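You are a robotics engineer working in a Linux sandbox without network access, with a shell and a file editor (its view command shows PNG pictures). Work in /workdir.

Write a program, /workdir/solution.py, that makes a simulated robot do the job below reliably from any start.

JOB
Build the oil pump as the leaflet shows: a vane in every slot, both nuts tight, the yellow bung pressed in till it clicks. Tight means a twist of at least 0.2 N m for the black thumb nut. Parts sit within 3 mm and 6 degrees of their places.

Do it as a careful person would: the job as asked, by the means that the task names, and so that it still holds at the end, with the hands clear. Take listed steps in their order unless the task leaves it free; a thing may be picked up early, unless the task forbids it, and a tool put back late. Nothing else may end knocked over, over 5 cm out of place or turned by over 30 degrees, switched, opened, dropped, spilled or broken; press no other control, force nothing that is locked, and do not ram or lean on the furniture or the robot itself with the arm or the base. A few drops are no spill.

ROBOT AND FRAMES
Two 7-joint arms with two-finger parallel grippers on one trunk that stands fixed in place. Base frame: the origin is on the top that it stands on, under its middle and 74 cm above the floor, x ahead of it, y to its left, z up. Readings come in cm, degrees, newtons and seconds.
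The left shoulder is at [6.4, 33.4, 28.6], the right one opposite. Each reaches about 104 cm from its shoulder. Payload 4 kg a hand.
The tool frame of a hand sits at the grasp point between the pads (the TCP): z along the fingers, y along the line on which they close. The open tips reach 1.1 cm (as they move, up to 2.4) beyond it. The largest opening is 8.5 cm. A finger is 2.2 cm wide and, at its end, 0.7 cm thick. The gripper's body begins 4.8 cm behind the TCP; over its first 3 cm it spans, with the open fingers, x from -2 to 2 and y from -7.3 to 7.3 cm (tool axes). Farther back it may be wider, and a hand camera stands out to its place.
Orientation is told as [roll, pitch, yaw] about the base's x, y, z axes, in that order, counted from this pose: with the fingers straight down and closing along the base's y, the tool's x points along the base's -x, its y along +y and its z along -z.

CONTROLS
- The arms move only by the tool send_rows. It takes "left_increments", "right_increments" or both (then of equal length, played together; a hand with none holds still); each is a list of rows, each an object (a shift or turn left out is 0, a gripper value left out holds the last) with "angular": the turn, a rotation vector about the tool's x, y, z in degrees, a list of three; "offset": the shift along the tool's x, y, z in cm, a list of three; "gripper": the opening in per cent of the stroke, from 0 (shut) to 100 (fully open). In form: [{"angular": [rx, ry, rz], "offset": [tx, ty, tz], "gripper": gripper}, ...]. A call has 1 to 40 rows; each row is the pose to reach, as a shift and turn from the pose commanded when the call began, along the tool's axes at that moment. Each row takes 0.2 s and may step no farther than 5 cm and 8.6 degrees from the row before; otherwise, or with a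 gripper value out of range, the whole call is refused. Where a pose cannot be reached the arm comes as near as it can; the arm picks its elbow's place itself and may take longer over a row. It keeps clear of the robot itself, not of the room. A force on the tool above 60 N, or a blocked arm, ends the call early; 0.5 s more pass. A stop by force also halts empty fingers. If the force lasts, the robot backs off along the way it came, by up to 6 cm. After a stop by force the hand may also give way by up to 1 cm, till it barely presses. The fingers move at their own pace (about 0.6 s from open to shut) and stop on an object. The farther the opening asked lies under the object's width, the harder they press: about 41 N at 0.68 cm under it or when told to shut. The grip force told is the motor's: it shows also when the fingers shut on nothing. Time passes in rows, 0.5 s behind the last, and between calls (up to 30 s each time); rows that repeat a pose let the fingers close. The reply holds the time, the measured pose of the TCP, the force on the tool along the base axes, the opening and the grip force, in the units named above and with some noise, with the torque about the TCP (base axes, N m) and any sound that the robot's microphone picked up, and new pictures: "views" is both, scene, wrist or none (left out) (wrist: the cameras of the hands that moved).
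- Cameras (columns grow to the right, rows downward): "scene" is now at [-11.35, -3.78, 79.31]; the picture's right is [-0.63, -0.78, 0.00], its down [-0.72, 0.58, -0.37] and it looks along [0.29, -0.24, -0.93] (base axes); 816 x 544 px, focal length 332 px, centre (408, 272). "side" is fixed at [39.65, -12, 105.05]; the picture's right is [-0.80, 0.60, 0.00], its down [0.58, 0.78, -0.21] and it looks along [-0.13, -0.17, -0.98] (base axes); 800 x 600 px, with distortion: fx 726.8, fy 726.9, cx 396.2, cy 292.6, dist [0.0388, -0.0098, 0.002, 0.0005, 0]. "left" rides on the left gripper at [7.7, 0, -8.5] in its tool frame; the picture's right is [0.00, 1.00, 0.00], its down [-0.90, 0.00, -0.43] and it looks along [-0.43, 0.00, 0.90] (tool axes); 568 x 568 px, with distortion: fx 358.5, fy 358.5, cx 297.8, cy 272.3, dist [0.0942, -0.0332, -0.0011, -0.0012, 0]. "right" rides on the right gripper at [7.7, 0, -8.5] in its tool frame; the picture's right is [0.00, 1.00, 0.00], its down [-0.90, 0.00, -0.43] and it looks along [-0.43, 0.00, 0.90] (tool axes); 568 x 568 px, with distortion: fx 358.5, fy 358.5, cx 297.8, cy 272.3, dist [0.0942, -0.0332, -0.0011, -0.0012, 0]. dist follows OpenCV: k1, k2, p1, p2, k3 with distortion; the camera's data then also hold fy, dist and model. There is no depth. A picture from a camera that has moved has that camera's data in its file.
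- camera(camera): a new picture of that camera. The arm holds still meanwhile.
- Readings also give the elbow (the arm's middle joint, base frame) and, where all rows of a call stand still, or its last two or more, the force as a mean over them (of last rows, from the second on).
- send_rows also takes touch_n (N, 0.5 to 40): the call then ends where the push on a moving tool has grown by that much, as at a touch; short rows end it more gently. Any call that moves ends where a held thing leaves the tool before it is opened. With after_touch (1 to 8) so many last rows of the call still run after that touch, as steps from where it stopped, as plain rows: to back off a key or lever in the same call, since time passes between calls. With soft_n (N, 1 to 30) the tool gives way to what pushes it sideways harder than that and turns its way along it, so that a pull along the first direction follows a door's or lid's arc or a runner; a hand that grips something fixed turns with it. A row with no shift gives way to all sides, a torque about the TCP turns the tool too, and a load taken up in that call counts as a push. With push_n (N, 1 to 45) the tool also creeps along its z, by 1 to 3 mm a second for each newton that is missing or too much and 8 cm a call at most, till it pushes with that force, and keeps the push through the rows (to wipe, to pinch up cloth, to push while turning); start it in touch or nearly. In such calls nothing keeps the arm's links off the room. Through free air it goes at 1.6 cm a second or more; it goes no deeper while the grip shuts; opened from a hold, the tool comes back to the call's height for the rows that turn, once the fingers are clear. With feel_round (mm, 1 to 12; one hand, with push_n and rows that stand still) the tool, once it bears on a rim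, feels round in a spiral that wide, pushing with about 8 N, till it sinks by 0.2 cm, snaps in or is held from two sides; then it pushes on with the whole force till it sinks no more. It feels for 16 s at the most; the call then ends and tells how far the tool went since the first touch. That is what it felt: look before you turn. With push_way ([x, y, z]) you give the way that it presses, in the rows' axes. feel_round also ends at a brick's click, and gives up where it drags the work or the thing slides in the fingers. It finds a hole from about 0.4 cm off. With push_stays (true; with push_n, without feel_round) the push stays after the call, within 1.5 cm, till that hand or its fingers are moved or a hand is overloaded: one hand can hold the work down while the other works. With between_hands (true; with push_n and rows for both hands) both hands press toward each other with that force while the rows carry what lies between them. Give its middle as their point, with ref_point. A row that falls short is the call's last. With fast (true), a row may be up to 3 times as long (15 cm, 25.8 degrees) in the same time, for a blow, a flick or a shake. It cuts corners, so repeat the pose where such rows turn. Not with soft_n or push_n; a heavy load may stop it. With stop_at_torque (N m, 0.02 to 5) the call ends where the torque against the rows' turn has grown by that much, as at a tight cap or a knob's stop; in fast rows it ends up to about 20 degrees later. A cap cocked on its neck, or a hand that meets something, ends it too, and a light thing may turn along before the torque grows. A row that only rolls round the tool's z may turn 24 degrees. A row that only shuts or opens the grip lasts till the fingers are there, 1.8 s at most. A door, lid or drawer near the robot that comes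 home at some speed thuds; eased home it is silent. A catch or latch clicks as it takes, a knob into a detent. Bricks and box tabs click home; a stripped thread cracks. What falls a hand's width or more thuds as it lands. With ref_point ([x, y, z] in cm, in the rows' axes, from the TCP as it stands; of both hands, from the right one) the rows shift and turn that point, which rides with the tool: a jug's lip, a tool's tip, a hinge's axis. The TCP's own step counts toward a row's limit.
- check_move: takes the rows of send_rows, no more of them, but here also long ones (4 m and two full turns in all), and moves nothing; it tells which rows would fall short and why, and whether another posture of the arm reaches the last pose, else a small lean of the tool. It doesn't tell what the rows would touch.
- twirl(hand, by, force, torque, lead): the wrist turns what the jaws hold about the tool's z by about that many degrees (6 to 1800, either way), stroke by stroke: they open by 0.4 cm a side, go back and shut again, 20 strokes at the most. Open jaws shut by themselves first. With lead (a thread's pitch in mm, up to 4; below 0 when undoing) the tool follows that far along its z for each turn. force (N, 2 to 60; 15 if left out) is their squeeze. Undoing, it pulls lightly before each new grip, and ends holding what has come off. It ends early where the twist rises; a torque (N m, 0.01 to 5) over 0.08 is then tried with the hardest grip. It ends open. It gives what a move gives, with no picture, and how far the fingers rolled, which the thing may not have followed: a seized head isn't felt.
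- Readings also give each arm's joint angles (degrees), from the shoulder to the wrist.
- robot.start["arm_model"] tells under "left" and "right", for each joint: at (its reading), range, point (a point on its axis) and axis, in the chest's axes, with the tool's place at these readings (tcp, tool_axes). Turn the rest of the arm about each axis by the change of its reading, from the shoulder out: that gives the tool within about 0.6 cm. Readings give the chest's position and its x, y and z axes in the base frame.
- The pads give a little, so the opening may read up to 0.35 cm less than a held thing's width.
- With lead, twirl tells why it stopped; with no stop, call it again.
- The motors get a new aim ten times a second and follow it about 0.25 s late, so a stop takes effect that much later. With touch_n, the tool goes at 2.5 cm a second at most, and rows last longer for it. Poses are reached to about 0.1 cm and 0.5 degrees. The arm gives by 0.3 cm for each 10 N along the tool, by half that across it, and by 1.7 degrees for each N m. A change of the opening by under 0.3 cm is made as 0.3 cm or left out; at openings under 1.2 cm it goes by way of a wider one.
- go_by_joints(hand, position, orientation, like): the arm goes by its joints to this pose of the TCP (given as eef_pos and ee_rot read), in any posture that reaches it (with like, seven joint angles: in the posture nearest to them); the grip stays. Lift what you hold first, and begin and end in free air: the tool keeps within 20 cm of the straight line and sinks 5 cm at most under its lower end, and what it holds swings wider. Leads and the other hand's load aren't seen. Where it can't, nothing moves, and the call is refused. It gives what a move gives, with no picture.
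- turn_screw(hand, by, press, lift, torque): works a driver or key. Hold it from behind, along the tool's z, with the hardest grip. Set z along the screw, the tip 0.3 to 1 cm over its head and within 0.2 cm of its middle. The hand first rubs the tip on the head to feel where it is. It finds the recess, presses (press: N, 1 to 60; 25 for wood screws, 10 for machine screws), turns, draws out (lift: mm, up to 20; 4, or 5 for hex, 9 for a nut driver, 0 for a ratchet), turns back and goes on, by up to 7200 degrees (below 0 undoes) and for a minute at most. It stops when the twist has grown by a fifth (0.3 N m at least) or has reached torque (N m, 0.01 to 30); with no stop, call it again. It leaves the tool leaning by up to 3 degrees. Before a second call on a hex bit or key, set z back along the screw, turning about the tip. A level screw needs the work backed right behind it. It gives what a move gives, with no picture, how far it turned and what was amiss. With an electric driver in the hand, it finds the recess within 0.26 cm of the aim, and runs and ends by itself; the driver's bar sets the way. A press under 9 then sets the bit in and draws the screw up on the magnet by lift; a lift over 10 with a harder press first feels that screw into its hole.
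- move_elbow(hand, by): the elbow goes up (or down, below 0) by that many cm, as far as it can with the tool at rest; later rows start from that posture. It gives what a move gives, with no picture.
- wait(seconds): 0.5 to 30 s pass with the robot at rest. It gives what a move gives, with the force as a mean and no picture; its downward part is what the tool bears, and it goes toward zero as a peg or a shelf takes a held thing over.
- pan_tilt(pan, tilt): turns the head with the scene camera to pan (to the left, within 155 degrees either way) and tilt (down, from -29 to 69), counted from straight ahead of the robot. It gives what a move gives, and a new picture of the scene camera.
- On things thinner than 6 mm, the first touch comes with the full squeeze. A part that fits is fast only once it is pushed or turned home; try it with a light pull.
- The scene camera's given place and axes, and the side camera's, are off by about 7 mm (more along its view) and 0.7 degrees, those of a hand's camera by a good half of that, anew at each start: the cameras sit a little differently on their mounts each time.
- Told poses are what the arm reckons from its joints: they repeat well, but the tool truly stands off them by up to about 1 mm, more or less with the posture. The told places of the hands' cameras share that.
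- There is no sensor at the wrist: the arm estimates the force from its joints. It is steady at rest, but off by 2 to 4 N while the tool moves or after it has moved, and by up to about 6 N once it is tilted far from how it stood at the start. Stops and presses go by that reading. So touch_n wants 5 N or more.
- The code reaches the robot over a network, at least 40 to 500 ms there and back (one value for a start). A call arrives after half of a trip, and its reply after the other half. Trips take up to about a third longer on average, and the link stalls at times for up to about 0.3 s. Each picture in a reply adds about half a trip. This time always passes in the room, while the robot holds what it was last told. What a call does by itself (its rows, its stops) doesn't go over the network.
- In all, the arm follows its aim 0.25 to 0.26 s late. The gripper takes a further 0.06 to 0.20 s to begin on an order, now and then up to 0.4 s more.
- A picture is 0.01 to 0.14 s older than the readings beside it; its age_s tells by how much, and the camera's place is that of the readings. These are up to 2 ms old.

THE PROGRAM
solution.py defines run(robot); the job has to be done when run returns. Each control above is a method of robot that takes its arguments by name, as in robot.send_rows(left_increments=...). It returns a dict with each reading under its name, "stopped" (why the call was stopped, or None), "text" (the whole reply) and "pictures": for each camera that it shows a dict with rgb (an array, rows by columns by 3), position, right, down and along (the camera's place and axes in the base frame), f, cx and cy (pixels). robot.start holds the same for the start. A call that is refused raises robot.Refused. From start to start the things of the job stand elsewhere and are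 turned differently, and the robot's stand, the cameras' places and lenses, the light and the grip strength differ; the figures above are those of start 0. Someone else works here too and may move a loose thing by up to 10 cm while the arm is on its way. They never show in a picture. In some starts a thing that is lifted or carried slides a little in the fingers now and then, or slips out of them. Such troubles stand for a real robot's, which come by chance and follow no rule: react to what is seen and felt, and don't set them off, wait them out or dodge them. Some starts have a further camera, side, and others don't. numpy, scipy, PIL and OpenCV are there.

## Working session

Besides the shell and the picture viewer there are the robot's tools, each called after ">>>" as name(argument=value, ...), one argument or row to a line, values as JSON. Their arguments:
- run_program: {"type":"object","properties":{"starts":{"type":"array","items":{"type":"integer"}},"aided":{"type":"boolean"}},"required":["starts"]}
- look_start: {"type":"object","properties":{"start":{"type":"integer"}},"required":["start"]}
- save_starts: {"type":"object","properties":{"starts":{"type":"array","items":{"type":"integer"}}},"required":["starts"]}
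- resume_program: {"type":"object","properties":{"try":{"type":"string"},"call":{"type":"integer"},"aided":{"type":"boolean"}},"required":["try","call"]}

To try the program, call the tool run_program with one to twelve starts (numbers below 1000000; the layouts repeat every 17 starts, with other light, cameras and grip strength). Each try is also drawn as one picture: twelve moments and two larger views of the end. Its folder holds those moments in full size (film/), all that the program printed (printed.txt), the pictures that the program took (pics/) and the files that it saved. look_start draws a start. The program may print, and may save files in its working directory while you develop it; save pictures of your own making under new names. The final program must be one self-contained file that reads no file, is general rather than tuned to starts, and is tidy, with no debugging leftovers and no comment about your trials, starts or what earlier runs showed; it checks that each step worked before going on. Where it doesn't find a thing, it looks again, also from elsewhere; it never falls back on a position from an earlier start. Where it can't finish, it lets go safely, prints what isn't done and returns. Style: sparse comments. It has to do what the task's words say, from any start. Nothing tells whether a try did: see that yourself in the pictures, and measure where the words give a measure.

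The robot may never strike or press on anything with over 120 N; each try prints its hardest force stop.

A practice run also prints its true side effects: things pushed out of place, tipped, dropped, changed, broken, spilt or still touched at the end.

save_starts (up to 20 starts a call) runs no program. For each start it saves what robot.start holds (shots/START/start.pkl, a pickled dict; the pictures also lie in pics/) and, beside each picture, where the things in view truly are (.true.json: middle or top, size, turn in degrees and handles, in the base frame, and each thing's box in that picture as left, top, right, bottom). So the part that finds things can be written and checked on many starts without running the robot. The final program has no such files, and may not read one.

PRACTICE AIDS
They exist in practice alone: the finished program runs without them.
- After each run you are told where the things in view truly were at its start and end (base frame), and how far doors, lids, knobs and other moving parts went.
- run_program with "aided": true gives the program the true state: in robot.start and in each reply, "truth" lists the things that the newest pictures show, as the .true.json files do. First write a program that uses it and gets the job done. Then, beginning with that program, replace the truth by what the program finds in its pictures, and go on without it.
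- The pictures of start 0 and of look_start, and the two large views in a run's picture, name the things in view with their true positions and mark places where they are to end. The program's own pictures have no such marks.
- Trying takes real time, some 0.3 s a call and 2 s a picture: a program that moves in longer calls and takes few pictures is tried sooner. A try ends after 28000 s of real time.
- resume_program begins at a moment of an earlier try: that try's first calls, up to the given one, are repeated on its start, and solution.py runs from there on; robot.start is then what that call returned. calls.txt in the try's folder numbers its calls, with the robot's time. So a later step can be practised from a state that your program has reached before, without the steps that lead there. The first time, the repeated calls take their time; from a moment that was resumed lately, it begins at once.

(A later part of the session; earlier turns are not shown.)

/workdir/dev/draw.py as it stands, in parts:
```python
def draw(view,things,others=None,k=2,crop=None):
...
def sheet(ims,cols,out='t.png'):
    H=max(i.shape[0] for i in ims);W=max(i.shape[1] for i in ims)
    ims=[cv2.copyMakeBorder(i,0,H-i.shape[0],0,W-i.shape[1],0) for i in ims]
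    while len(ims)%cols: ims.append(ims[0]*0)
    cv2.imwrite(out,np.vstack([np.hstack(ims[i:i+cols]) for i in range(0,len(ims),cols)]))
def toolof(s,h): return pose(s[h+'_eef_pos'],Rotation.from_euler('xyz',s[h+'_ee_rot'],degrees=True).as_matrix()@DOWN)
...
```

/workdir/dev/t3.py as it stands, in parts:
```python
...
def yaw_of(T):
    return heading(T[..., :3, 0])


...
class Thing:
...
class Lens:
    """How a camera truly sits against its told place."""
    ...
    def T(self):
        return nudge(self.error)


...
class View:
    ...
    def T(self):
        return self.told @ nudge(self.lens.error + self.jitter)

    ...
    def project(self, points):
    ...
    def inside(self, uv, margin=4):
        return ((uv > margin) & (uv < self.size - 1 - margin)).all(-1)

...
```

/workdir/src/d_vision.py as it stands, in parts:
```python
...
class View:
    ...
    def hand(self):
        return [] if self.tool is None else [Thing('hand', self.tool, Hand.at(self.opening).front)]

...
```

```bash
cd /workdir && cat dev/xb.py dev/draw.py dev/t3.py dev/mont.py; cat solution.py
```

```text
import pickle
np.set_printoptions(precision=2,suppress=True,linewidth=200)
class X:
    def __init__(s, robot):
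        s.r=robot; s.last=robot.start; s.pics=[]
        s.c={h:Chain(robot.start['arm_model'][h],robot.start['chest position']) for h in('left','right')}
    def T(s,h): return pose(s.last[h+'_eef_pos'],Rotation.from_euler('xyz',s.last[h+'_ee_rot'],degrees=True).as_matrix()@DOWN)
    def q(s,h): return np.array(s.last[h+'_joint angles'])
    def rows(s,h,T,step=3.,grip=None):
        A=s.T(h);d,a=gap(A,T);n=max(1,int(np.ceil(max(d/step,a/8))))
        out=[dict(offset=M[:3,3].tolist(),angular=turn_of(M[:3,:3]).tolist()) for M in inv(A)@between(A,T,np.arange(1,n+1)/n)]
        if grip is not None:
            for o in out:o['gripper']=grip
        return out
    def rep(s,w,h,T,t0):
        print(w,T[:3,3],'err',s.T(h)[:3,3]-T[:3,3],round(gap(s.T(h),T)[1],2),s.last['stopped'],s.q(h),'dt',round(s.last['time']-t0,1),'F',s.last[h+'_wrist_force'],s.last[h+'_wrist_torque'])
    def move(s,h,T,step=3.,grip=None,**kw):
        t0=s.last['time'];s.last=s.r.send_rows(**{h+'_increments':s.rows(h,T,step,grip)},**kw);s.rep('move',h,T,t0)
    def grip(s,h,g):
        s.last=s.r.send_rows(**{h+'_increments':[dict(gripper=g)]*2});print('grip',g,s.last[h+'_opening'],s.last[h+'_finger_force'])
    def best(s,h,T):
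        c=s.c[h];sw=np.arange(-60,61,5.);q=np.vstack([c.solve(T,sw,f) for f in(1,-1)])
        cost=np.nan_to_num(abs(q-s.q(h)).sum(1)*.2+abs(q[:,2])+np.where(c.slack(q)<3,1e4,0)+np.maximum(0,25-abs(175-abs(q[:,[4,6]])).min(1))*4,nan=1e9)
        return q[cost.argmin()] if cost.min()<1e4 else None
    def go(s,h,T,q=None):
        q=s.best(h,T) if q is None else q
        if q is None: print('no ik',T[:3,3]);return False
        t0=s.last['time'];q0=s.q(h)
        try: s.last=s.r.go_by_joints(hand=h,position=T[:3,3].tolist(),orientation=Rotation.from_matrix(T[:3,:3]@DOWN).as_euler('xyz',degrees=True).tolist(),like=q.tolist())
        except s.r.Refused as e: print('refused',T[:3,3],q,e);return False
        s.rep('go',h,T,t0);print('   dq',s.q(h)-q,'span',abs(q-q0).max().round());return True
    def shot(s,h):
        r=dict(s.last);r.update(s.r.camera(camera=h));r.pop('truth',0);s.pics.append(r);return r
    def save(s): pickle.dump(s.pics,open('shots.pkl','wb'))
def look(eye,at,down=(0,0,-1)):
    z=unit(np.array(at,float)-eye);x=unit(np.cross(down,z));C=pose(eye,np.array([x,np.cross(z,x),z]).T)
    return C@inv(pose([7.7,0,-8.5],np.array([[0,1,0],[-.902,0,-.432],[-.432,0,.902]]).T))
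def draw(view,things,others=None,k=2,crop=None):
    im=(255*(view.rgb[...,::-1]/255.)**.8).astype(np.uint8);im=cv2.resize(im,None,fx=k,fy=k,interpolation=cv2.INTER_CUBIC)
    for t in things:
        tr=Trace(view,t,things if others is None else others)
        if not len(tr.edges):continue
        tr.match(2);m=tr.misses()
        for uv,w,s,e in zip(tr.uv,tr.weight,tr.share,m):
            p=((uv+.5)*k-.5)
            cv2.circle(im,tuple((p*16).round().astype(int).tolist()),12,(0,255,0) if w>.4*s and abs(e)<1 else (0,0,255),-1,cv2.LINE_AA,4)
    if crop is not None:
        c=np.clip((view.project(np.array([crop[0]]))[0]*k).astype(int),crop[1],view.size*k-crop[1]);im=im[c[1]-crop[1]:c[1]+crop[1],c[0]-crop[1]:c[0]+crop[1]]
    return im
def sheet(ims,cols,out='t.png'):
    H=max(i.shape[0] for i in ims);W=max(i.shape[1] for i in ims)
    ims=[cv2.copyMakeBorder(i,0,H-i.shape[0],0,W-i.shape[1],0) for i in ims]
    while len(ims)%cols: ims.append(ims[0]*0)
    cv2.imwrite(out,np.vstack([np.hstack(ims[i:i+cols]) for i in range(0,len(ims),cols)]))
def toolof(s,h): return pose(s[h+'_eef_pos'],Rotation.from_euler('xyz',s[h+'_ee_rot'],degrees=True).as_matrix()@DOWN)
import pickle,time,glob,sys
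np.set_printoptions(precision=3,suppress=True,linewidth=200)
"""Builds the oil pump: port plate, rotor, cam ring, six vanes, port plate, cover, two thumb nuts, bung.

Lengths are in cm and angles in degrees. A pose is a 4x4 matrix in the robot's base frame.
"""
import itertools

import cv2
import numpy as np
from scipy import ndimage, spatial
from scipy.spatial.transform import Rotation

UP = np.array([0., 0., 1.])
DOWN = np.diag([-1., 1., -1.])


class Trouble(Exception):
    """A step didn't work; it may be tried again."""


class Slipped(Trouble):
    """The held part has left the fingers."""


def unit(v):
    v = np.asarray(v, float)
    return v / np.maximum(np.linalg.norm(v, axis=-1, keepdims=True), 1e-12)


def about(axis, angle):
    """Rotation matrices about a main axis (0, 1 or 2); the angle may be an array."""
    a = np.radians(angle)
    R = np.zeros(np.shape(a) + (3, 3))
    i, j = (axis + 1) % 3, (axis + 2) % 3
    R[..., axis, axis] = 1
    R[..., i, i] = R[..., j, j] = np.cos(a)
    R[..., j, i] = np.sin(a)
    R[..., i, j] = -np.sin(a)
    return R


def turn(vector):
    return Rotation.from_rotvec(np.array(vector, float), degrees=True).as_matrix()


def turn_of(R):
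    return Rotation.from_matrix(R).as_rotvec(degrees=True)


def pose(p=(0, 0, 0), R=np.eye(3)):
    p, R = np.asarray(p, float), np.asarray(R, float)
    T = np.zeros(np.broadcast_shapes(p.shape[:-1], R.shape[:-2]) + (4, 4))
    T[..., :3, :3], T[..., :3, 3], T[..., 3, 3] = R, p, 1
    return T


def flat(x, y, z=0., yaw=0.):
    return pose([x, y, z], about(2, yaw))


def inv(T):
    R = np.swapaxes(T[..., :3, :3], -1, -2)
    return pose(-(R @ T[..., :3, 3:])[..., 0], R)


def apply(T, points):
    return np.asarray(points, float) @ np.swapaxes(T[..., :3, :3], -1, -2) + (
        T[..., None, :3, 3] if np.ndim(points) > 1 else T[..., :3, 3])


def shifted(T, d):
    T = np.array(T)
    T[..., :3, 3] += d
    return T


def swung(T, centre, angle):
    """The pose turned about the vertical through a point."""
    return pose(centre) @ pose(R=about(2, angle)) @ pose(-np.asarray(centre)) @ T


def gap(A, B):
    return np.linalg.norm(A[:3, 3] - B[:3, 3]), np.linalg.norm(turn_of(A[:3, :3].T @ B[:3, :3]))


def between(A, B, share):
    share = np.asarray(share, float)[..., None]
    return pose(A[:3, 3] + share * (B[:3, 3] - A[:3, 3]), A[:3, :3] @ turn(share * turn_of(A[:3, :3].T @ B[:3, :3])))


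def wrap(a, period=360.):
    return (a + period / 2) % period - period / 2


def heading(v):
    return np.degrees(np.arctan2(v[..., 1], v[..., 0]))


def yaw_of(T):
    return heading(T[..., :3, 0])


def tilt_of(T):
    return np.degrees(np.arccos(np.clip(T[..., 2, 2], -1, 1)))


def leaning(toward, lean):
    """Tool axes with the wrist leaning toward a heading, level jaws and the camera on the upper side."""
    return about(2, toward) @ about(1, lean) @ DOWN


def pairs(*values):
    return [g.ravel() for g in np.meshgrid(*values, indexing='ij')]


class Chain:
    """Kinematics of one arm, from the model that the robot gives."""

    def __init__(self, model, chest):
        point, axis, tcp = np.array(model['point'], float), unit(model['axis']), np.array(model['tcp'], float)
        for i, angle in enumerate(model['at']):
            R = turn(-angle * axis[i])
            point[i + 1:] = (point[i + 1:] - point[i]) @ R.T + point[i]
            axis[i + 1:] = axis[i + 1:] @ R.T
            tcp = R @ (tcp - point[i]) + point[i]
        self.sign = np.sign(axis[:, 1] + axis[:, 2])
        self.shoulder = np.array([point[0, 0], point[0, 1], point[1, 2]]) + chest
        self.side = point[2, 1] - point[0, 1], point[6, 1] - point[2, 1]
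        self.upper, self.fore, self.hand = point[3, 2] - point[1, 2], point[5, 2] - point[3, 2], tcp[2] - point[5, 2]
        self.low, self.high = np.array(model['range'], float).T

    def frames(self, q):
        """Poses of shoulder, elbow, wrist and tool."""
        a = np.moveaxis(np.asarray(q, float) * self.sign, -1, 0)
        shoulder = pose(self.shoulder, about(2, a[0]) @ about(1, a[1]))
        elbow = shoulder @ pose([0, self.side[0], self.upper], about(2, a[2]) @ about(1, a[3]))
        elbow = elbow @ pose([0, self.side[1], 0])
        wrist = elbow @ pose([0, 0, self.fore], about(2, a[4]) @ about(1, a[5]))
        return shoulder, elbow, wrist, wrist @ pose([0, 0, self.hand], about(2, a[6] + 180))

    def tool(self, q):
        return self.frames(q)[3]

    def solve(self, T, swivel, flip=1):
        """Elbow-up joint angles for tool poses, given joint 3 and the sign of joint 6; nan if out of reach."""
        (a, b), l1, l2 = self.side, self.upper, self.fore
        w = T[..., :3, 3] - self.hand * T[..., :3, 2] - self.shoulder
        q3 = np.radians(swivel * self.sign[2]) + 0 * w[..., 0]
        A, B = 2 * l1 * l2, 2 * a * l2 * np.sin(q3)
        C = (w ** 2).sum(-1) - a * a - b * b - l1 * l1 - l2 * l2 - 2 * a * b * np.cos(q3)
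        with np.errstate(invalid='ignore'):
            q4 = np.arctan2(B, A) + np.arccos(C / np.hypot(A, B))
            x = l2 * np.sin(q4) * np.cos(q3) - b * np.sin(q3)
            y = a + l2 * np.sin(q4) * np.sin(q3) + b * np.cos(q3)
            out = np.sqrt(w[..., 0] ** 2 + w[..., 1] ** 2 - y * y)
        q2 = np.arctan2(out, w[..., 2]) - np.arctan2(x, l1 + l2 * np.cos(q4))
        q1 = np.arctan2(w[..., 1], w[..., 0]) - np.arctan2(y, out)
        arm = np.degrees([q1, q2, q3, q4])
        R = about(2, arm[0]) @ about(1, arm[1]) @ about(2, arm[2]) @ about(1, arm[3])
        M = np.swapaxes(R, -1, -2) @ T[..., :3, :3]
        wrist = np.degrees([np.arctan2(flip * M[..., 1, 2], flip * M[..., 0, 2]),
                            flip * np.arccos(np.clip(M[..., 2, 2], -1, 1)),
                            np.arctan2(-flip * M[..., 2, 1], flip * M[..., 2, 0])])
        return wrap(np.moveaxis(np.concatenate([arm, wrist]), 0, -1) * self.sign)

    def slack(self, q):
        """Degrees left to the nearest joint limit."""
        return np.nan_to_num(np.minimum(q - self.low, self.high - q).min(-1), nan=-99)

    def jacobian(self, q):
        T = self.tool(np.vstack([q, q + 0.01 * np.eye(7)]))
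        shift = T[1:, :3, 3] - T[0, :3, 3]
        return np.hstack([shift, turn_of(T[1:, :3, :3] @ T[0, :3, :3].T)]).T / 0.01

    def follow(self, q, poses):
        """Joint angles along a path of tool poses, each reached with the least joint motion."""
        path = []
        for T in poses:
            for _ in range(3):
                now, J = self.tool(q), self.jacobian(q)
                miss = np.concatenate([T[:3, 3] - now[:3, 3], turn_of(T[:3, :3] @ now[:3, :3].T)])
                q = q + J.T @ np.linalg.solve(J @ J.T + 1e-4 * np.eye(6), miss)
            path.append(q)


class Solid:
    """A convex body: its face planes, and points along its edges with the faces that meet there."""

    def __init__(self, corners, step=0.25):
        hull = spatial.ConvexHull(corners)
        self.corners = hull.points[hull.vertices]
        self.planes = np.unique(hull.equations.round(4), axis=0)
        self.centre = (self.corners.min(0) + self.corners.max(0)) / 2
        self.radius = np.linalg.norm(self.corners - self.centre, axis=1).max()
        edges = []
        for i, k in zip(*np.nonzero(hull.neighbors > np.arange(len(hull.neighbors))[:, None])):
            n1, n2 = hull.equations[i, :3], hull.equations[hull.neighbors[i, k], :3]
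            if n1 @ n2 < 0.9995:
                edges.append(edge(*hull.points[np.delete(hull.simplices[i], k)], n1, n2, step))
        self.edges = np.vstack(edges)

    def distance(self, points):
        return (points @ self.planes[:, :3].T + self.planes[:, 3]).max(-1)

    def hides(self, eye, points):
        start = self.planes[:, :3] @ eye + self.planes[:, 3] + 0.01
        rate = (points - eye) @ self.planes[:, :3].T
        t = -start / np.where(abs(rate) < 1e-9, 1e-9, rate)
        enter, leave = np.where(rate < 0, t, 0).max(1), np.where(rate >= 0, t, 1).min(1)
        return (np.minimum(leave, 1) - enter) * np.linalg.norm(points - eye, axis=1) > 0.02


def edge(a, b, n1, n2, step=0.25):
    """Rows of point, direction, two face normals, length and whether the edge shows as a crease."""
    length = np.linalg.norm(b - a)
    n = max(1, round(length / step))
    crease = n1 is n2 or n1 @ n2 < 0.3 or (n1 @ n2 < 0.9 and max(abs(n1[2]), abs(n2[2])) > 0.99)
    rest = np.concatenate([(b - a) / length, n1, n2, [length / n, crease]])
    return np.hstack([a + np.outer((np.arange(n) + 0.5) / n, b - a), np.tile(rest, (n, 1))])


def mark(outline, z, face=1, closed=True):
    points, normal = np.c_[outline, np.full(len(outline), z)], UP * face
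    ends = zip(points, np.roll(points, -1, 0)) if closed else zip(points, points[1:])
    return np.vstack([edge(a, b, normal, normal) for a, b in ends])


def circle(r, centre=(0, 0), n=24, start=0., end=360.):
    a = np.radians(np.linspace(start, end, n, endpoint=end - start < 360))
    return np.c_[np.cos(a), np.sin(a)] * r + centre


def rounded(length, width, r, centre=(0, 0)):
    signs = (1, 1), (-1, 1), (-1, -1), (1, -1)
    return np.vstack([circle(r, (sx * (length / 2 - r), sy * (width / 2 - r)), 5, 90 * i, 90 * i + 90)
                      for i, (sx, sy) in enumerate(signs)]) + centre


def spun(points, angle):
    return points @ about(2, angle)[:2, :2].T


def prism(outline, low, high, bevel=0., step=0.25):
    side = unit(np.roll(outline, -1, 0) - outline) @ [[0, -1], [1, 0]]
    out = side + np.roll(side, 1, 0)
    inset = outline - bevel * out / (out * side).sum(1, keepdims=True)
    rings = (outline, low), (outline, high - bevel), (inset, high)
    return Solid(np.vstack([np.c_[xy, np.full(len(xy), z)] for xy, z in rings]), step)


def box(low, high, T=np.eye(4), step=0.25):
    return Solid(apply(T, list(itertools.product(*zip(low, high)))), step)


def rod(a, b, r, step=2.):
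    along = unit(np.subtract(b, a))
    u = unit(np.cross(along, [0.3, 0.9, 0.1]))
    rim = circle(r, n=16) @ [u, np.cross(along, u)]
    return Solid(np.vstack([rim + a, rim + b]), step)


class Shape:
    """A thing's solids, the marks on its faces, and spots that show its colour."""

    def __init__(self, solids, marks=(), spots=()):
        self.solids, self.spots = solids, np.array(spots, float).reshape(-1, 3)
        self.edges = np.vstack([s.edges for s in solids] + list(marks))
        self.corners = np.vstack([s.corners for s in solids])
        self.low, self.high = self.corners.min(0), self.corners.max(0)
        self.centre = (self.low + self.high) / 2
        self.radius = np.linalg.norm(self.corners - self.centre, axis=1).max()
        points = np.vstack([self.corners, self.edges[:, :3]])
        self.cloud = points[np.unique((points / 0.3).round(), axis=0, return_index=True)[1]]


STUD = 4.0
DECK = 2.6
STUD_TOP = 8.35
SHAFT_TOP = 6.65
PIN_TOP = 1.9
RACK_FLOOR = 0.6
RACK_TOP = 1.4
RACK_PITCH = 4.2
SLOT = 1.47
THREAD = 0.125
D = dict(bl=14., bw=8.6, br=0.9, bz=0.6, bb=0.1, tl=11., tw=6.8, tr=1., tz=2.6, tb=0.1, sr=0.4, st=8.35, sb=0.12, ht=6.65, hr=0.48, hb=0.17,
         hx=6.2, hy=3.42, hh=0.58, hz=1.1, fx=2.15, fw=2.7, fr=1.1, pb=0.05, ph=0.55, pc=0.72, ki=1.3, ko=1.72, ka=23., kb=62.,
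         rb=0.05, ra=2.5, rw=2.2, rh=0.52, ct=1.2, cb=0.1, cr=1.43, ch=0.55, cc=0.66, rr=2.05, sw=0.29, si=0.85, rx=0.62,
< truncated lines 346-691 >
... step = -np.linalg.solve(H, g)
            moved += step
            for key in keys:
                d = step[slot[key]]
                if isinstance(key, Lens):
                    key.error = key.error + d
                elif isinstance(key, View):
                    key.jitter = key.jitter + d
                else:
                    frame = pose(key.centre, axes)
                    key.T = frame @ nudge(d) @ inv(frame) @ key.T
    spread = np.sqrt(np.diag(np.linalg.inv(H)))
    return {key: spread[slot[key]] for key in keys}


def agreement(traces):
    """The share of the expected edges that the pictures show."""
    found, expected = np.sum([t.agreement() for t in traces if len(t.edges)] + [(0, 2)], axis=0)
    return found / expected


def lock_on(traces, thing, moves):
    """Puts the thing at the one of many moves (poses in the base frame) that suits the pictures best."""
    score = np.zeros(len(moves))
    for trace in traces:
        if len(trace.edges):
            trace.update()
            uv = trace.view.project(apply(moves, trace.points)).swapaxes(0, 1)
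            s = trace.strength(uv) * trace.view.inside(uv)
            score += trace.share @ (s / (s + 6))
    thing.T = moves[score.argmax()] @ thing.T


def slides(centre, reach, step, turns=(0,)):
    x, y, a = pairs(*[np.arange(-reach, reach + 1e-6, step)] * 2, turns)
    return pose(np.c_[x, y, 0 * x] + centre, about(2, a)) @ pose(-centre)


def colour(views, thing, others=()):
    """The thing's typical colour in these views, or None."""
    found = []
    for view in views:
        points = apply(thing.T, thing.shape.spots)
        points = points[view.sees(points, [thing, *others, *view.hand()])]
        if len(points):
            found.append(view.sample(view.project(points)))
    return np.median(np.vstack(found), axis=0) if found else None


def draw(view,things,others=None,k=2,crop=None):
    im=(255*(view.rgb[...,::-1]/255.)**.8).astype(np.uint8);im=cv2.resize(im,None,fx=k,fy=k,interpolation=cv2.INTER_CUBIC)
    for t in things:
        tr=Trace(view,t,things if others is None else others)
        if not len(tr.edges):continue
        tr.match(2);m=tr.misses()
        for uv,w,s,e in zip(tr.uv,tr.weight,tr.share,m):
            p=((uv+.5)*k-.5)
            cv2.circle(im,tuple((p*16).round().astype(int).tolist()),12,(0,255,0) if w>.4*s and abs(e)<1 else (0,0,255),-1,cv2.LINE_AA,4)
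    if crop is not None:
        c=np.clip((view.project(np.array([crop[0]]))[0]*k).astype(int),crop[1],view.size*k-crop[1]);im=im[c[1]-crop[1]:c[1]+crop[1],c[0]-crop[1]:c[0]+crop[1]]
    return im
def sheet(ims,cols,out='t.png'):
    H=max(i.shape[0] for i in ims);W=max(i.shape[1] for i in ims)
    ims=[cv2.copyMakeBorder(i,0,H-i.shape[0],0,W-i.shape[1],0) for i in ims]
    while len(ims)%cols: ims.append(ims[0]*0)
    cv2.imwrite(out,np.vstack([np.hstack(ims[i:i+cols]) for i in range(0,len(ims),cols)]))
def toolof(s,h): return pose(s[h+'_eef_pos'],Rotation.from_euler('xyz',s[h+'_ee_rot'],degrees=True).as_matrix()@DOWN)
import pickle,time,glob,sys
np.set_printoptions(precision=3,suppress=True,linewidth=200)
S=pickle.load(open('runs/003_start2/shots.pkl','rb'))
lens=Lens();lens.error=np.array([.06,-.145,-.346,-.17,0,.11])
V=[View(s['pictures']['left'],lens,toolof(s,'left'),s['left_opening']) for s in S]
print(inv(V[0].tool)@V[0].told,MOUNT)
z=-.13
th=[Thing('body',flat(18.58,50.98,z,90)),Thing('plate',flat(15.1,77.5,1.9+z,90)),Thing('ring',flat(8.88,64.53,z,120)),Thing('cover',flat(2.17,46.88,z,8)),Thing('nut',flat(20.39,62.85,z)),Thing('rack',flat(24.1,25.95,z,90)),Thing('rack',flat(16.6,25.95,z,90)),Thing('bung',flat(6.95,21,z)),Thing('rotor',flat(14.3,37.2,z,172))]
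th+=[Thing('vane',flat(x,y,.6+z)) for x in(16.6,24.1) for y in (21.75,25.95,30.15)]
t0=time.time()
def traces(): return [Trace(v,t,th) for i,v in enumerate(V) for t in th if np.linalg.norm(t.centre-v.T[:3,3])<26 and (t.kind!='rotor' or i>6)]
for it in range(2):
    tr=traces();print(time.time()-t0)
    fr={t:(1,1,.3,.05,.05,10) for t in th};fr[lens]=(.5,.5,.5,.5,.5,.5);fr.update({v:(.03,.03,.03,.03,.03,.03) for v in V})
    sp=refine(tr,fr);print(time.time()-t0,lens.error,sp[lens])
for t in th:print(t.kind,t.T[:3,3],round(yaw_of(t.T),1),round(agreement([x for x in tr if x.thing is t]),2))
print(np.array([v.jitter for v in V]).std(0))
pickle.dump(([(t.kind,t.T) for t in th],lens.error,[v.jitter for v in V]),open('dev/fit3.pkl','wb'))
sheet([draw(V[i],th,k=1.7) for i in (4,6,9,16)],2)
import sys,cv2,numpy as np,os
def mont(files,out,cols=4,k=1.0,crop=None):
    ims=[]
    for f in files:
        im=cv2.imread(f)
        if crop: im=im[crop[1]:crop[3],crop[0]:crop[2]]
        im=cv2.resize(im,None,fx=k,fy=k,interpolation=cv2.INTER_CUBIC if k>1 else cv2.INTER_AREA)
        cv2.putText(im,os.path.basename(f)[:-4][:24],(3,16),0,.55,(0,0,255),2); ims.append(im)
    H=max(i.shape[0] for i in ims);W=max(i.shape[1] for i in ims)
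    ims=[cv2.copyMakeBorder(i,0,H-i.shape[0],0,W-i.shape[1],0) for i in ims]
    while len(ims)%cols: ims.append(ims[0]*0)
    cv2.imwrite(out,np.vstack([np.hstack(ims[i:i+cols]) for i in range(0,len(ims),cols)]))
if __name__=='__main__':
    mont(sys.argv[4:],sys.argv[1],int(sys.argv[2]),float(sys.argv[3]))
"""Builds the oil pump: port plate, rotor, cam ring, six vanes, port plate, cover, two thumb nuts, bung.

Lengths are in cm and angles in degrees. A pose is a 4x4 matrix in the robot's base frame.
"""
import itertools

import cv2
import numpy as np
from scipy import ndimage, spatial
from scipy.spatial.transform import Rotation

UP = np.array([0., 0., 1.])
DOWN = np.diag([-1., 1., -1.])


class Trouble(Exception):
    """A step didn't work; it may be tried again."""


class Slipped(Trouble):
    """The held part has left the fingers."""


def unit(v):
    v = np.asarray(v, float)
    return v / np.maximum(np.linalg.norm(v, axis=-1, keepdims=True), 1e-12)


def about(axis, angle):
    """Rotation matrices about a main axis (0, 1 or 2); the angle may be an array."""
    a = np.radians(angle)
    R = np.zeros(np.shape(a) + (3, 3))
    i, j = (axis + 1) % 3, (axis + 2) % 3
    R[..., axis, axis] = 1
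    R[..., i, i] = R[..., j, j] = np.cos(a)
    R[..., j, i] = np.sin(a)
    R[..., i, j] = -np.sin(a)
    return R


def turn(vector):
    return Rotation.from_rotvec(np.array(vector, float), degrees=True).as_matrix()


def turn_of(R):
    return Rotation.from_matrix(R).as_rotvec(degrees=True)


def pose(p=(0, 0, 0), R=np.eye(3)):
    p, R = np.asarray(p, float), np.asarray(R, float)
    T = np.zeros(np.broadcast_shapes(p.shape[:-1], R.shape[:-2]) + (4, 4))
    T[..., :3, :3], T[..., :3, 3], T[..., 3, 3] = R, p, 1
    return T


def flat(x, y, z=0., yaw=0.):
    return pose([x, y, z], about(2, yaw))


def inv(T):
    R = np.swapaxes(T[..., :3, :3], -1, -2)
    return pose(-(R @ T[..., :3, 3:])[..., 0], R)


def apply(T, points):
    return np.asarray(points, float) @ np.swapaxes(T[..., :3, :3], -1, -2) + (
        T[..., None, :3, 3] if np.ndim(points) > 1 else T[..., :3, 3])


def shifted(T, d):
    T = np.array(T)
    T[..., :3, 3] += d
    return T


def swung(T, centre, angle):
    """The pose turned about the vertical through a point."""
    return pose(centre) @ pose(R=about(2, angle)) @ pose(-np.asarray(centre)) @ T


def gap(A, B):
    return np.linalg.norm(A[:3, 3] - B[:3, 3]), np.linalg.norm(turn_of(A[:3, :3].T @ B[:3, :3]))


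def between(A, B, share):
    share = np.asarray(share, float)[..., None]
    return pose(A[:3, 3] + share * (B[:3, 3] - A[:3, 3]), A[:3, :3] @ turn(share * turn_of(A[:3, :3].T @ B[:3, :3])))


def wrap(a, period=360.):
    return (a + period / 2) % period - period / 2


def heading(v):
    return np.degrees(np.arctan2(v[..., 1], v[..., 0]))


def yaw_of(T):
    return heading(T[..., :3, 0])


def tilt_of(T):
    return np.degrees(np.arccos(np.clip(T[..., 2, 2], -1, 1)))


def leaning(toward, lean):
    """Tool axes with the wrist leaning toward a heading, level jaws and the camera on the upper side."""
    return about(2, toward) @ about(1, lean) @ DOWN


def pairs(*values):
    return [g.ravel() for g in np.meshgrid(*values, indexing='ij')]


class Chain:
    """Kinematics of one arm, from the model that the robot gives."""

    def __init__(self, model, chest):
        point, axis, tcp = np.array(model['point'], float), unit(model['axis']), np.array(model['tcp'], float)
        for i, angle in enumerate(model['at']):
            R = turn(-angle * axis[i])
            point[i + 1:] = (point[i + 1:] - point[i]) @ R.T + point[i]
            axis[i + 1:] = axis[i + 1:] @ R.T
            tcp = R @ (tcp - point[i]) + point[i]
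        self.sign = np.sign(axis[:, 1] + axis[:, 2])
        self.shoulder = np.array([point[0, 0], point[0, 1], point[1, 2]]) + chest
        self.side = point[2, 1] - point[0, 1], point[6, 1] - point[2, 1]
        self.upper, self.fore, self.hand = point[3, 2] - point[1, 2], point[5, 2] - point[3, 2], tcp[2] - point[5, 2]
        self.low, self.high = np.array(model['range'], float).T

    def frames(self, q):
        """Poses of shoulder, elbow, wrist and tool."""
        a = np.moveaxis(np.asarray(q, float) * self.sign, -1, 0)
        shoulder = pose(self.shoulder, about(2, a[0]) @ about(1, a[1]))
        elbow = shoulder @ pose([0, self.side[0], self.upper], about(2, a[2]) @ about(1, a[3]))
        elbow = elbow @ pose([0, self.side[1], 0])
        wrist = elbow @ pose([0, 0, self.fore], about(2, a[4]) @ about(1, a[5]))
        return shoulder, elbow, wrist, wrist @ pose([0, 0, self.hand], about(2, a[6] + 180))

    def tool(self, q):
        return self.frames(q)[3]

    def solve(self, T, swivel, flip=1):
        """Elbow-up joint angles for tool poses, given joint 3 and the sign of joint 6; nan if out of reach."""
        (a, b), l1, l2 = self.side, self.upper, self.fore
        w = T[..., :3, 3] - self.hand * T[..., :3, 2] - self.shoulder
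        q3 = np.radians(swivel * self.sign[2]) + 0 * w[..., 0]
        A, B = 2 * l1 * l2, 2 * a * l2 * np.sin(q3)
        C = (w ** 2).sum(-1) - a * a - b * b - l1 * l1 - l2 * l2 - 2 * a * b * np.cos(q3)
        with np.errstate(invalid='ignore'):
            q4 = np.arctan2(B, A) + np.arccos(C / np.hypot(A, B))
            x = l2 * np.sin(q4) * np.cos(q3) - b * np.sin(q3)
            y = a + l2 * np.sin(q4) * np.sin(q3) + b * np.cos(q3)
            out = np.sqrt(w[..., 0] ** 2 + w[..., 1] ** 2 - y * y)
        q2 = np.arctan2(out, w[..., 2]) - np.arctan2(x, l1 + l2 * np.cos(q4))
        q1 = np.arctan2(w[..., 1], w[..., 0]) - np.arctan2(y, out)
        arm = np.degrees([q1, q2, q3, q4])
        R = about(2, arm[0]) @ about(1, arm[1]) @ about(2, arm[2]) @ about(1, arm[3])
        M = np.swapaxes(R, -1, -2) @ T[..., :3, :3]
        wrist = np.degrees([np.arctan2(flip * M[..., 1, 2], flip * M[..., 0, 2]),
                            flip * np.arccos(np.clip(M[..., 2, 2], -1, 1)),
                            np.arctan2(-flip * M[..., 2, 1], flip * M[..., 2, 0])])
        return wrap(np.moveaxis(np.concatenate([arm, wrist]), 0, -1) * self.sign)

    def slack(self, q):
        """Degrees left to the nearest joint limit."""
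        return np.nan_to_num(np.minimum(q - self.low, self.high - q).min(-1), nan=-99)

    def jacobian(self, q):
        T = self.tool(np.vstack([q, q + 0.01 * np.eye(7)]))
        shift = T[1:, :3, 3] - T[0, :3, 3]
        return np.hstack([shift, turn_of(T[1:, :3, :3] @ T[0, :3, :3].T)]).T / 0.01

    def follow(self, q, poses):
        """Joint angles along a path of tool poses, each reached with the least joint motion."""
        path = []
        for T in poses:
            for _ in range(3):
                now, J = self.tool(q), self.jacobian(q)
                miss = np.concatenate([T[:3, 3] - now[:3, 3], turn_of(T[:3, :3] @ now[:3, :3].T)])
                q = q + J.T @ np.linalg.solve(J @ J.T + 1e-4 * np.eye(6), miss)
            path.append(q)


import pickle
np.set_printoptions(precision=2,suppress=True,linewidth=200)
class X:
    def __init__(s, robot):
        s.r=robot; s.last=robot.start; s.pics=[]
        s.c={h:Chain(robot.start['arm_model'][h],robot.start['chest position']) for h in('left','right')}
    def T(s,h): return pose(s.last[h+'_eef_pos'],Rotation.from_euler('xyz',s.last[h+'_ee_rot'],degrees=True).as_matrix()@DOWN)
    def q(s,h): return np.array(s.last[h+'_joint angles'])
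    def rows(s,h,T,step=3.,grip=None):
        A=s.T(h);d,a=gap(A,T);n=max(1,int(np.ceil(max(d/step,a/8))))
        out=[dict(offset=M[:3,3].tolist(),angular=turn_of(M[:3,:3]).tolist()) for M in inv(A)@between(A,T,np.arange(1,n+1)/n)]
        if grip is not None:
            for o in out:o['gripper']=grip
        return out
    def rep(s,w,h,T,t0):
        print(w,T[:3,3],'err',s.T(h)[:3,3]-T[:3,3],round(gap(s.T(h),T)[1],2),s.last['stopped'],s.q(h),'dt',round(s.last['time']-t0,1),'F',s.last[h+'_wrist_force'],s.last[h+'_wrist_torque'])
    def move(s,h,T,step=3.,grip=None,**kw):
        t0=s.last['time'];s.last=s.r.send_rows(**{h+'_increments':s.rows(h,T,step,grip)},**kw);s.rep('move',h,T,t0)
    def grip(s,h,g):
        s.last=s.r.send_rows(**{h+'_increments':[dict(gripper=g)]*2});print('grip',g,s.last[h+'_opening'],s.last[h+'_finger_force'])
    def best(s,h,T):
        c=s.c[h];sw=np.arange(-60,61,5.);q=np.vstack([c.solve(T,sw,f) for f in(1,-1)])
        cost=np.nan_to_num(abs(q-s.q(h)).sum(1)*.2+abs(q[:,2])+np.where(c.slack(q)<3,1e4,0)+np.maximum(0,25-abs(175-abs(q[:,[4,6]])).min(1))*4,nan=1e9)
        return q[cost.argmin()] if cost.min()<1e4 else None
    def go(s,h,T,q=None):
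        q=s.best(h,T) if q is None else q
        if q is None: print('no ik',T[:3,3]);return False
        t0=s.last['time'];q0=s.q(h)
        try: s.last=s.r.go_by_joints(hand=h,position=T[:3,3].tolist(),orientation=Rotation.from_matrix(T[:3,:3]@DOWN).as_euler('xyz',degrees=True).tolist(),like=q.tolist())
        except s.r.Refused as e: print('refused',T[:3,3],q,e);return False
        s.rep('go',h,T,t0);print('   dq',s.q(h)-q,'span',abs(q-q0).max().round());return True
    def shot(s,h):
        r=dict(s.last);r.update(s.r.camera(camera=h));r.pop('truth',0);s.pics.append(r);return r
    def save(s): pickle.dump(s.pics,open('shots.pkl','wb'))
def look(eye,at,down=(0,0,-1)):
    z=unit(np.array(at,float)-eye);x=unit(np.cross(down,z));C=pose(eye,np.array([x,np.cross(z,x),z]).T)
    return C@inv(pose([7.7,0,-8.5],np.array([[0,1,0],[-.902,0,-.432],[-.432,0,.902]]).T))
def run(robot):
    x=X(robot);h='right'
    x.go('left',pose([46,10,33],leaning(-90,-55)))
    for yaw in (0,90):
        x.go(h,pose([46,-6,16],leaning(yaw+180,0)))
        for g in ((0,35,65,100) if yaw else (100,0)):
            x.grip(h,g);x.shot('left')
    x.go(h,pose([46,-6,6],leaning(-90,0)));x.shot('left')
    x.go(h,pose([46,-6,6],leaning(180,0)));x.shot('left')
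    x.save()
```

```bash
cd /workdir && rm dev/t1.py dev/t2.py dev/t3.py m0.png m1.png m2.png && cat > dev/lib.py <<'EOF'
import glob,pickle,time,sys,json,os
_src=''.join(open(f).read() for f in sorted(glob.glob('/workdir/src/*.py')))
open('/tmp/_all.py','w').write(_src)
exec(compile(_src,'/tmp/_all.py','exec'))
exec(open('/workdir/dev/draw.py').read())
np.set_printoptions(precision=3,suppress=True,linewidth=200)
EOF
cat > dev/t4.py <<'EOF'
exec(open('/workdir/dev/lib.py').read())
S=pickle.load(open('runs/003_start2/shots.pkl','rb'))
th0,le,jit=pickle.load(open('dev/fit3.pkl','rb'))
lens=Lens();lens.error=le
V=[View(s['pictures']['left'],lens,toolof(s,'left'),s['left_opening']) for s in S]
for v,j in zip(V,jit):v.jitter=j
th=[Thing(k,T) for k,T in th0]
for i,v in enumerate(V): print(i,v.T[:3,3].round(1),[t.kind for t in th if np.linalg.norm(t.centre-v.T[:3,3])<22 and v.inside(v.project(t.centre))and t.kind!='vane'])
for t in th[:9]:print(t.kind,t.T[:3,3],yaw_of(t.T))
EOF
python3 dev/t4.py
```

```text
0 [11.2 62.  30.6] []
1 [19.1 64.9 22.3] ['nut']
2 [19.1 62.7 17.4] ['body']
3 [26.7 59.6 17.5] ['body']
4 [29.8 51.9 17.4] ['body']
5 [27.3 60.3 12.6] ['body']
6 [29.7 48.5 17.5] ['body']
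7 [29.6 46.6 10.4] ['rotor']
8 [29.7 46.5 17.5] ['body']
9 [32.9 26.  18.5] ['rack']
10 [32.8 26.  10.5] ['rack', 'rack']
11 [33.8 25.9  5.6] ['rack', 'rack']
12 [32.9 25.8 20.5] ['rack']
13 [26.6 62.6 22.4] []
14 [ 9.4 75.3 18.5] ['ring']
15 [ 8.9 75.3 11.5] ['ring', 'nut']
16 [15.2 88.2 11.5] ['plate']
17 [15.1 89.2  4.6] ['plate']
18 [20.3 73.8  9.5] ['nut']
19 [20.3 74.7  3.5] ['nut']
20 [10.1 70.7 19.5] ['ring']
21 [ 0.3 58.2  9.6] ['cover']
body [18.587 50.956  0.004] 89.92364334952647
plate [15.127 77.487  1.871] 89.80490103766634
ring [ 8.909 64.505 -0.045] 119.48849676469511
cover [ 2.185 46.935  0.027] 6.510024957476937
nut [20.37  62.857 -0.055] 0.864621273917515
rack [24.057 25.958 -0.086] 89.90505505887448
rack [16.536 25.967 -0.113] 90.01337671158265
bung [ 6.95 21.   -0.13] 0.0
rotor [14.256 37.173 -0.142] 171.5191049208263
```

View /workdir/start0/pics/000_side.png

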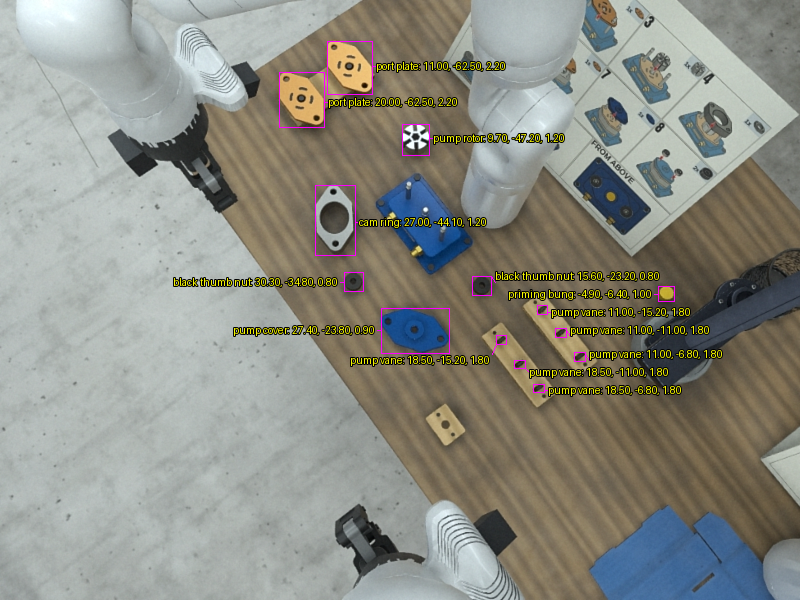

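```bash
cd /workdir && cat > dev/t4.py <<'EOF'
exec(open('/workdir/dev/lib.py').read())
S=pickle.load(open('runs/003_start2/shots.pkl','rb'))
th0,le,jit=pickle.load(open('dev/fit3.pkl','rb'))
lens=Lens();lens.error=le
V=[View(s['pictures']['left'],lens,toolof(s,'left'),s['left_opening']) for s in S]
for v,j in zip(V,jit):v.jitter=j
th=[Thing(k,T) for k,T in th0]
sel={'body':[2,3,4,5,6,8],'plate':[16,17],'ring':[14,15,20],'cover':[21,20],'nut':[18,19,15],'rotor':[7,8],'vane':[10,11],'rack':[9,10,11,12]}
ims=[]
for k,i,r in (('body',4,330),('body',5,330),('body',2,330),('cover',21,330),('plate',17,330),('ring',15,330)):
    t=[t for t in th if t.kind==k][0]
    ims.append(draw(V[i],[t],th+V[i].hand(),k=2.2,crop=(t.centre,r)))
sheet(ims,3)
EOF
python3 dev/t4.py
```

```text
Traceback (most recent call last):
  File "/workdir/dev/t4.py", line 12, in <module>
    ims.append(draw(V[i],[t],th+V[i].hand(),k=2.2,crop=(t.centre,r)))
               ~~~~^^^^^^^^^^^^^^^^^^^^^^^^^^^^^^^^^^^^^^^^^^^^^^^^^
  File "<string>", line 11, in draw
TypeError: slice indices must be integers or None or have an __index__ method
```

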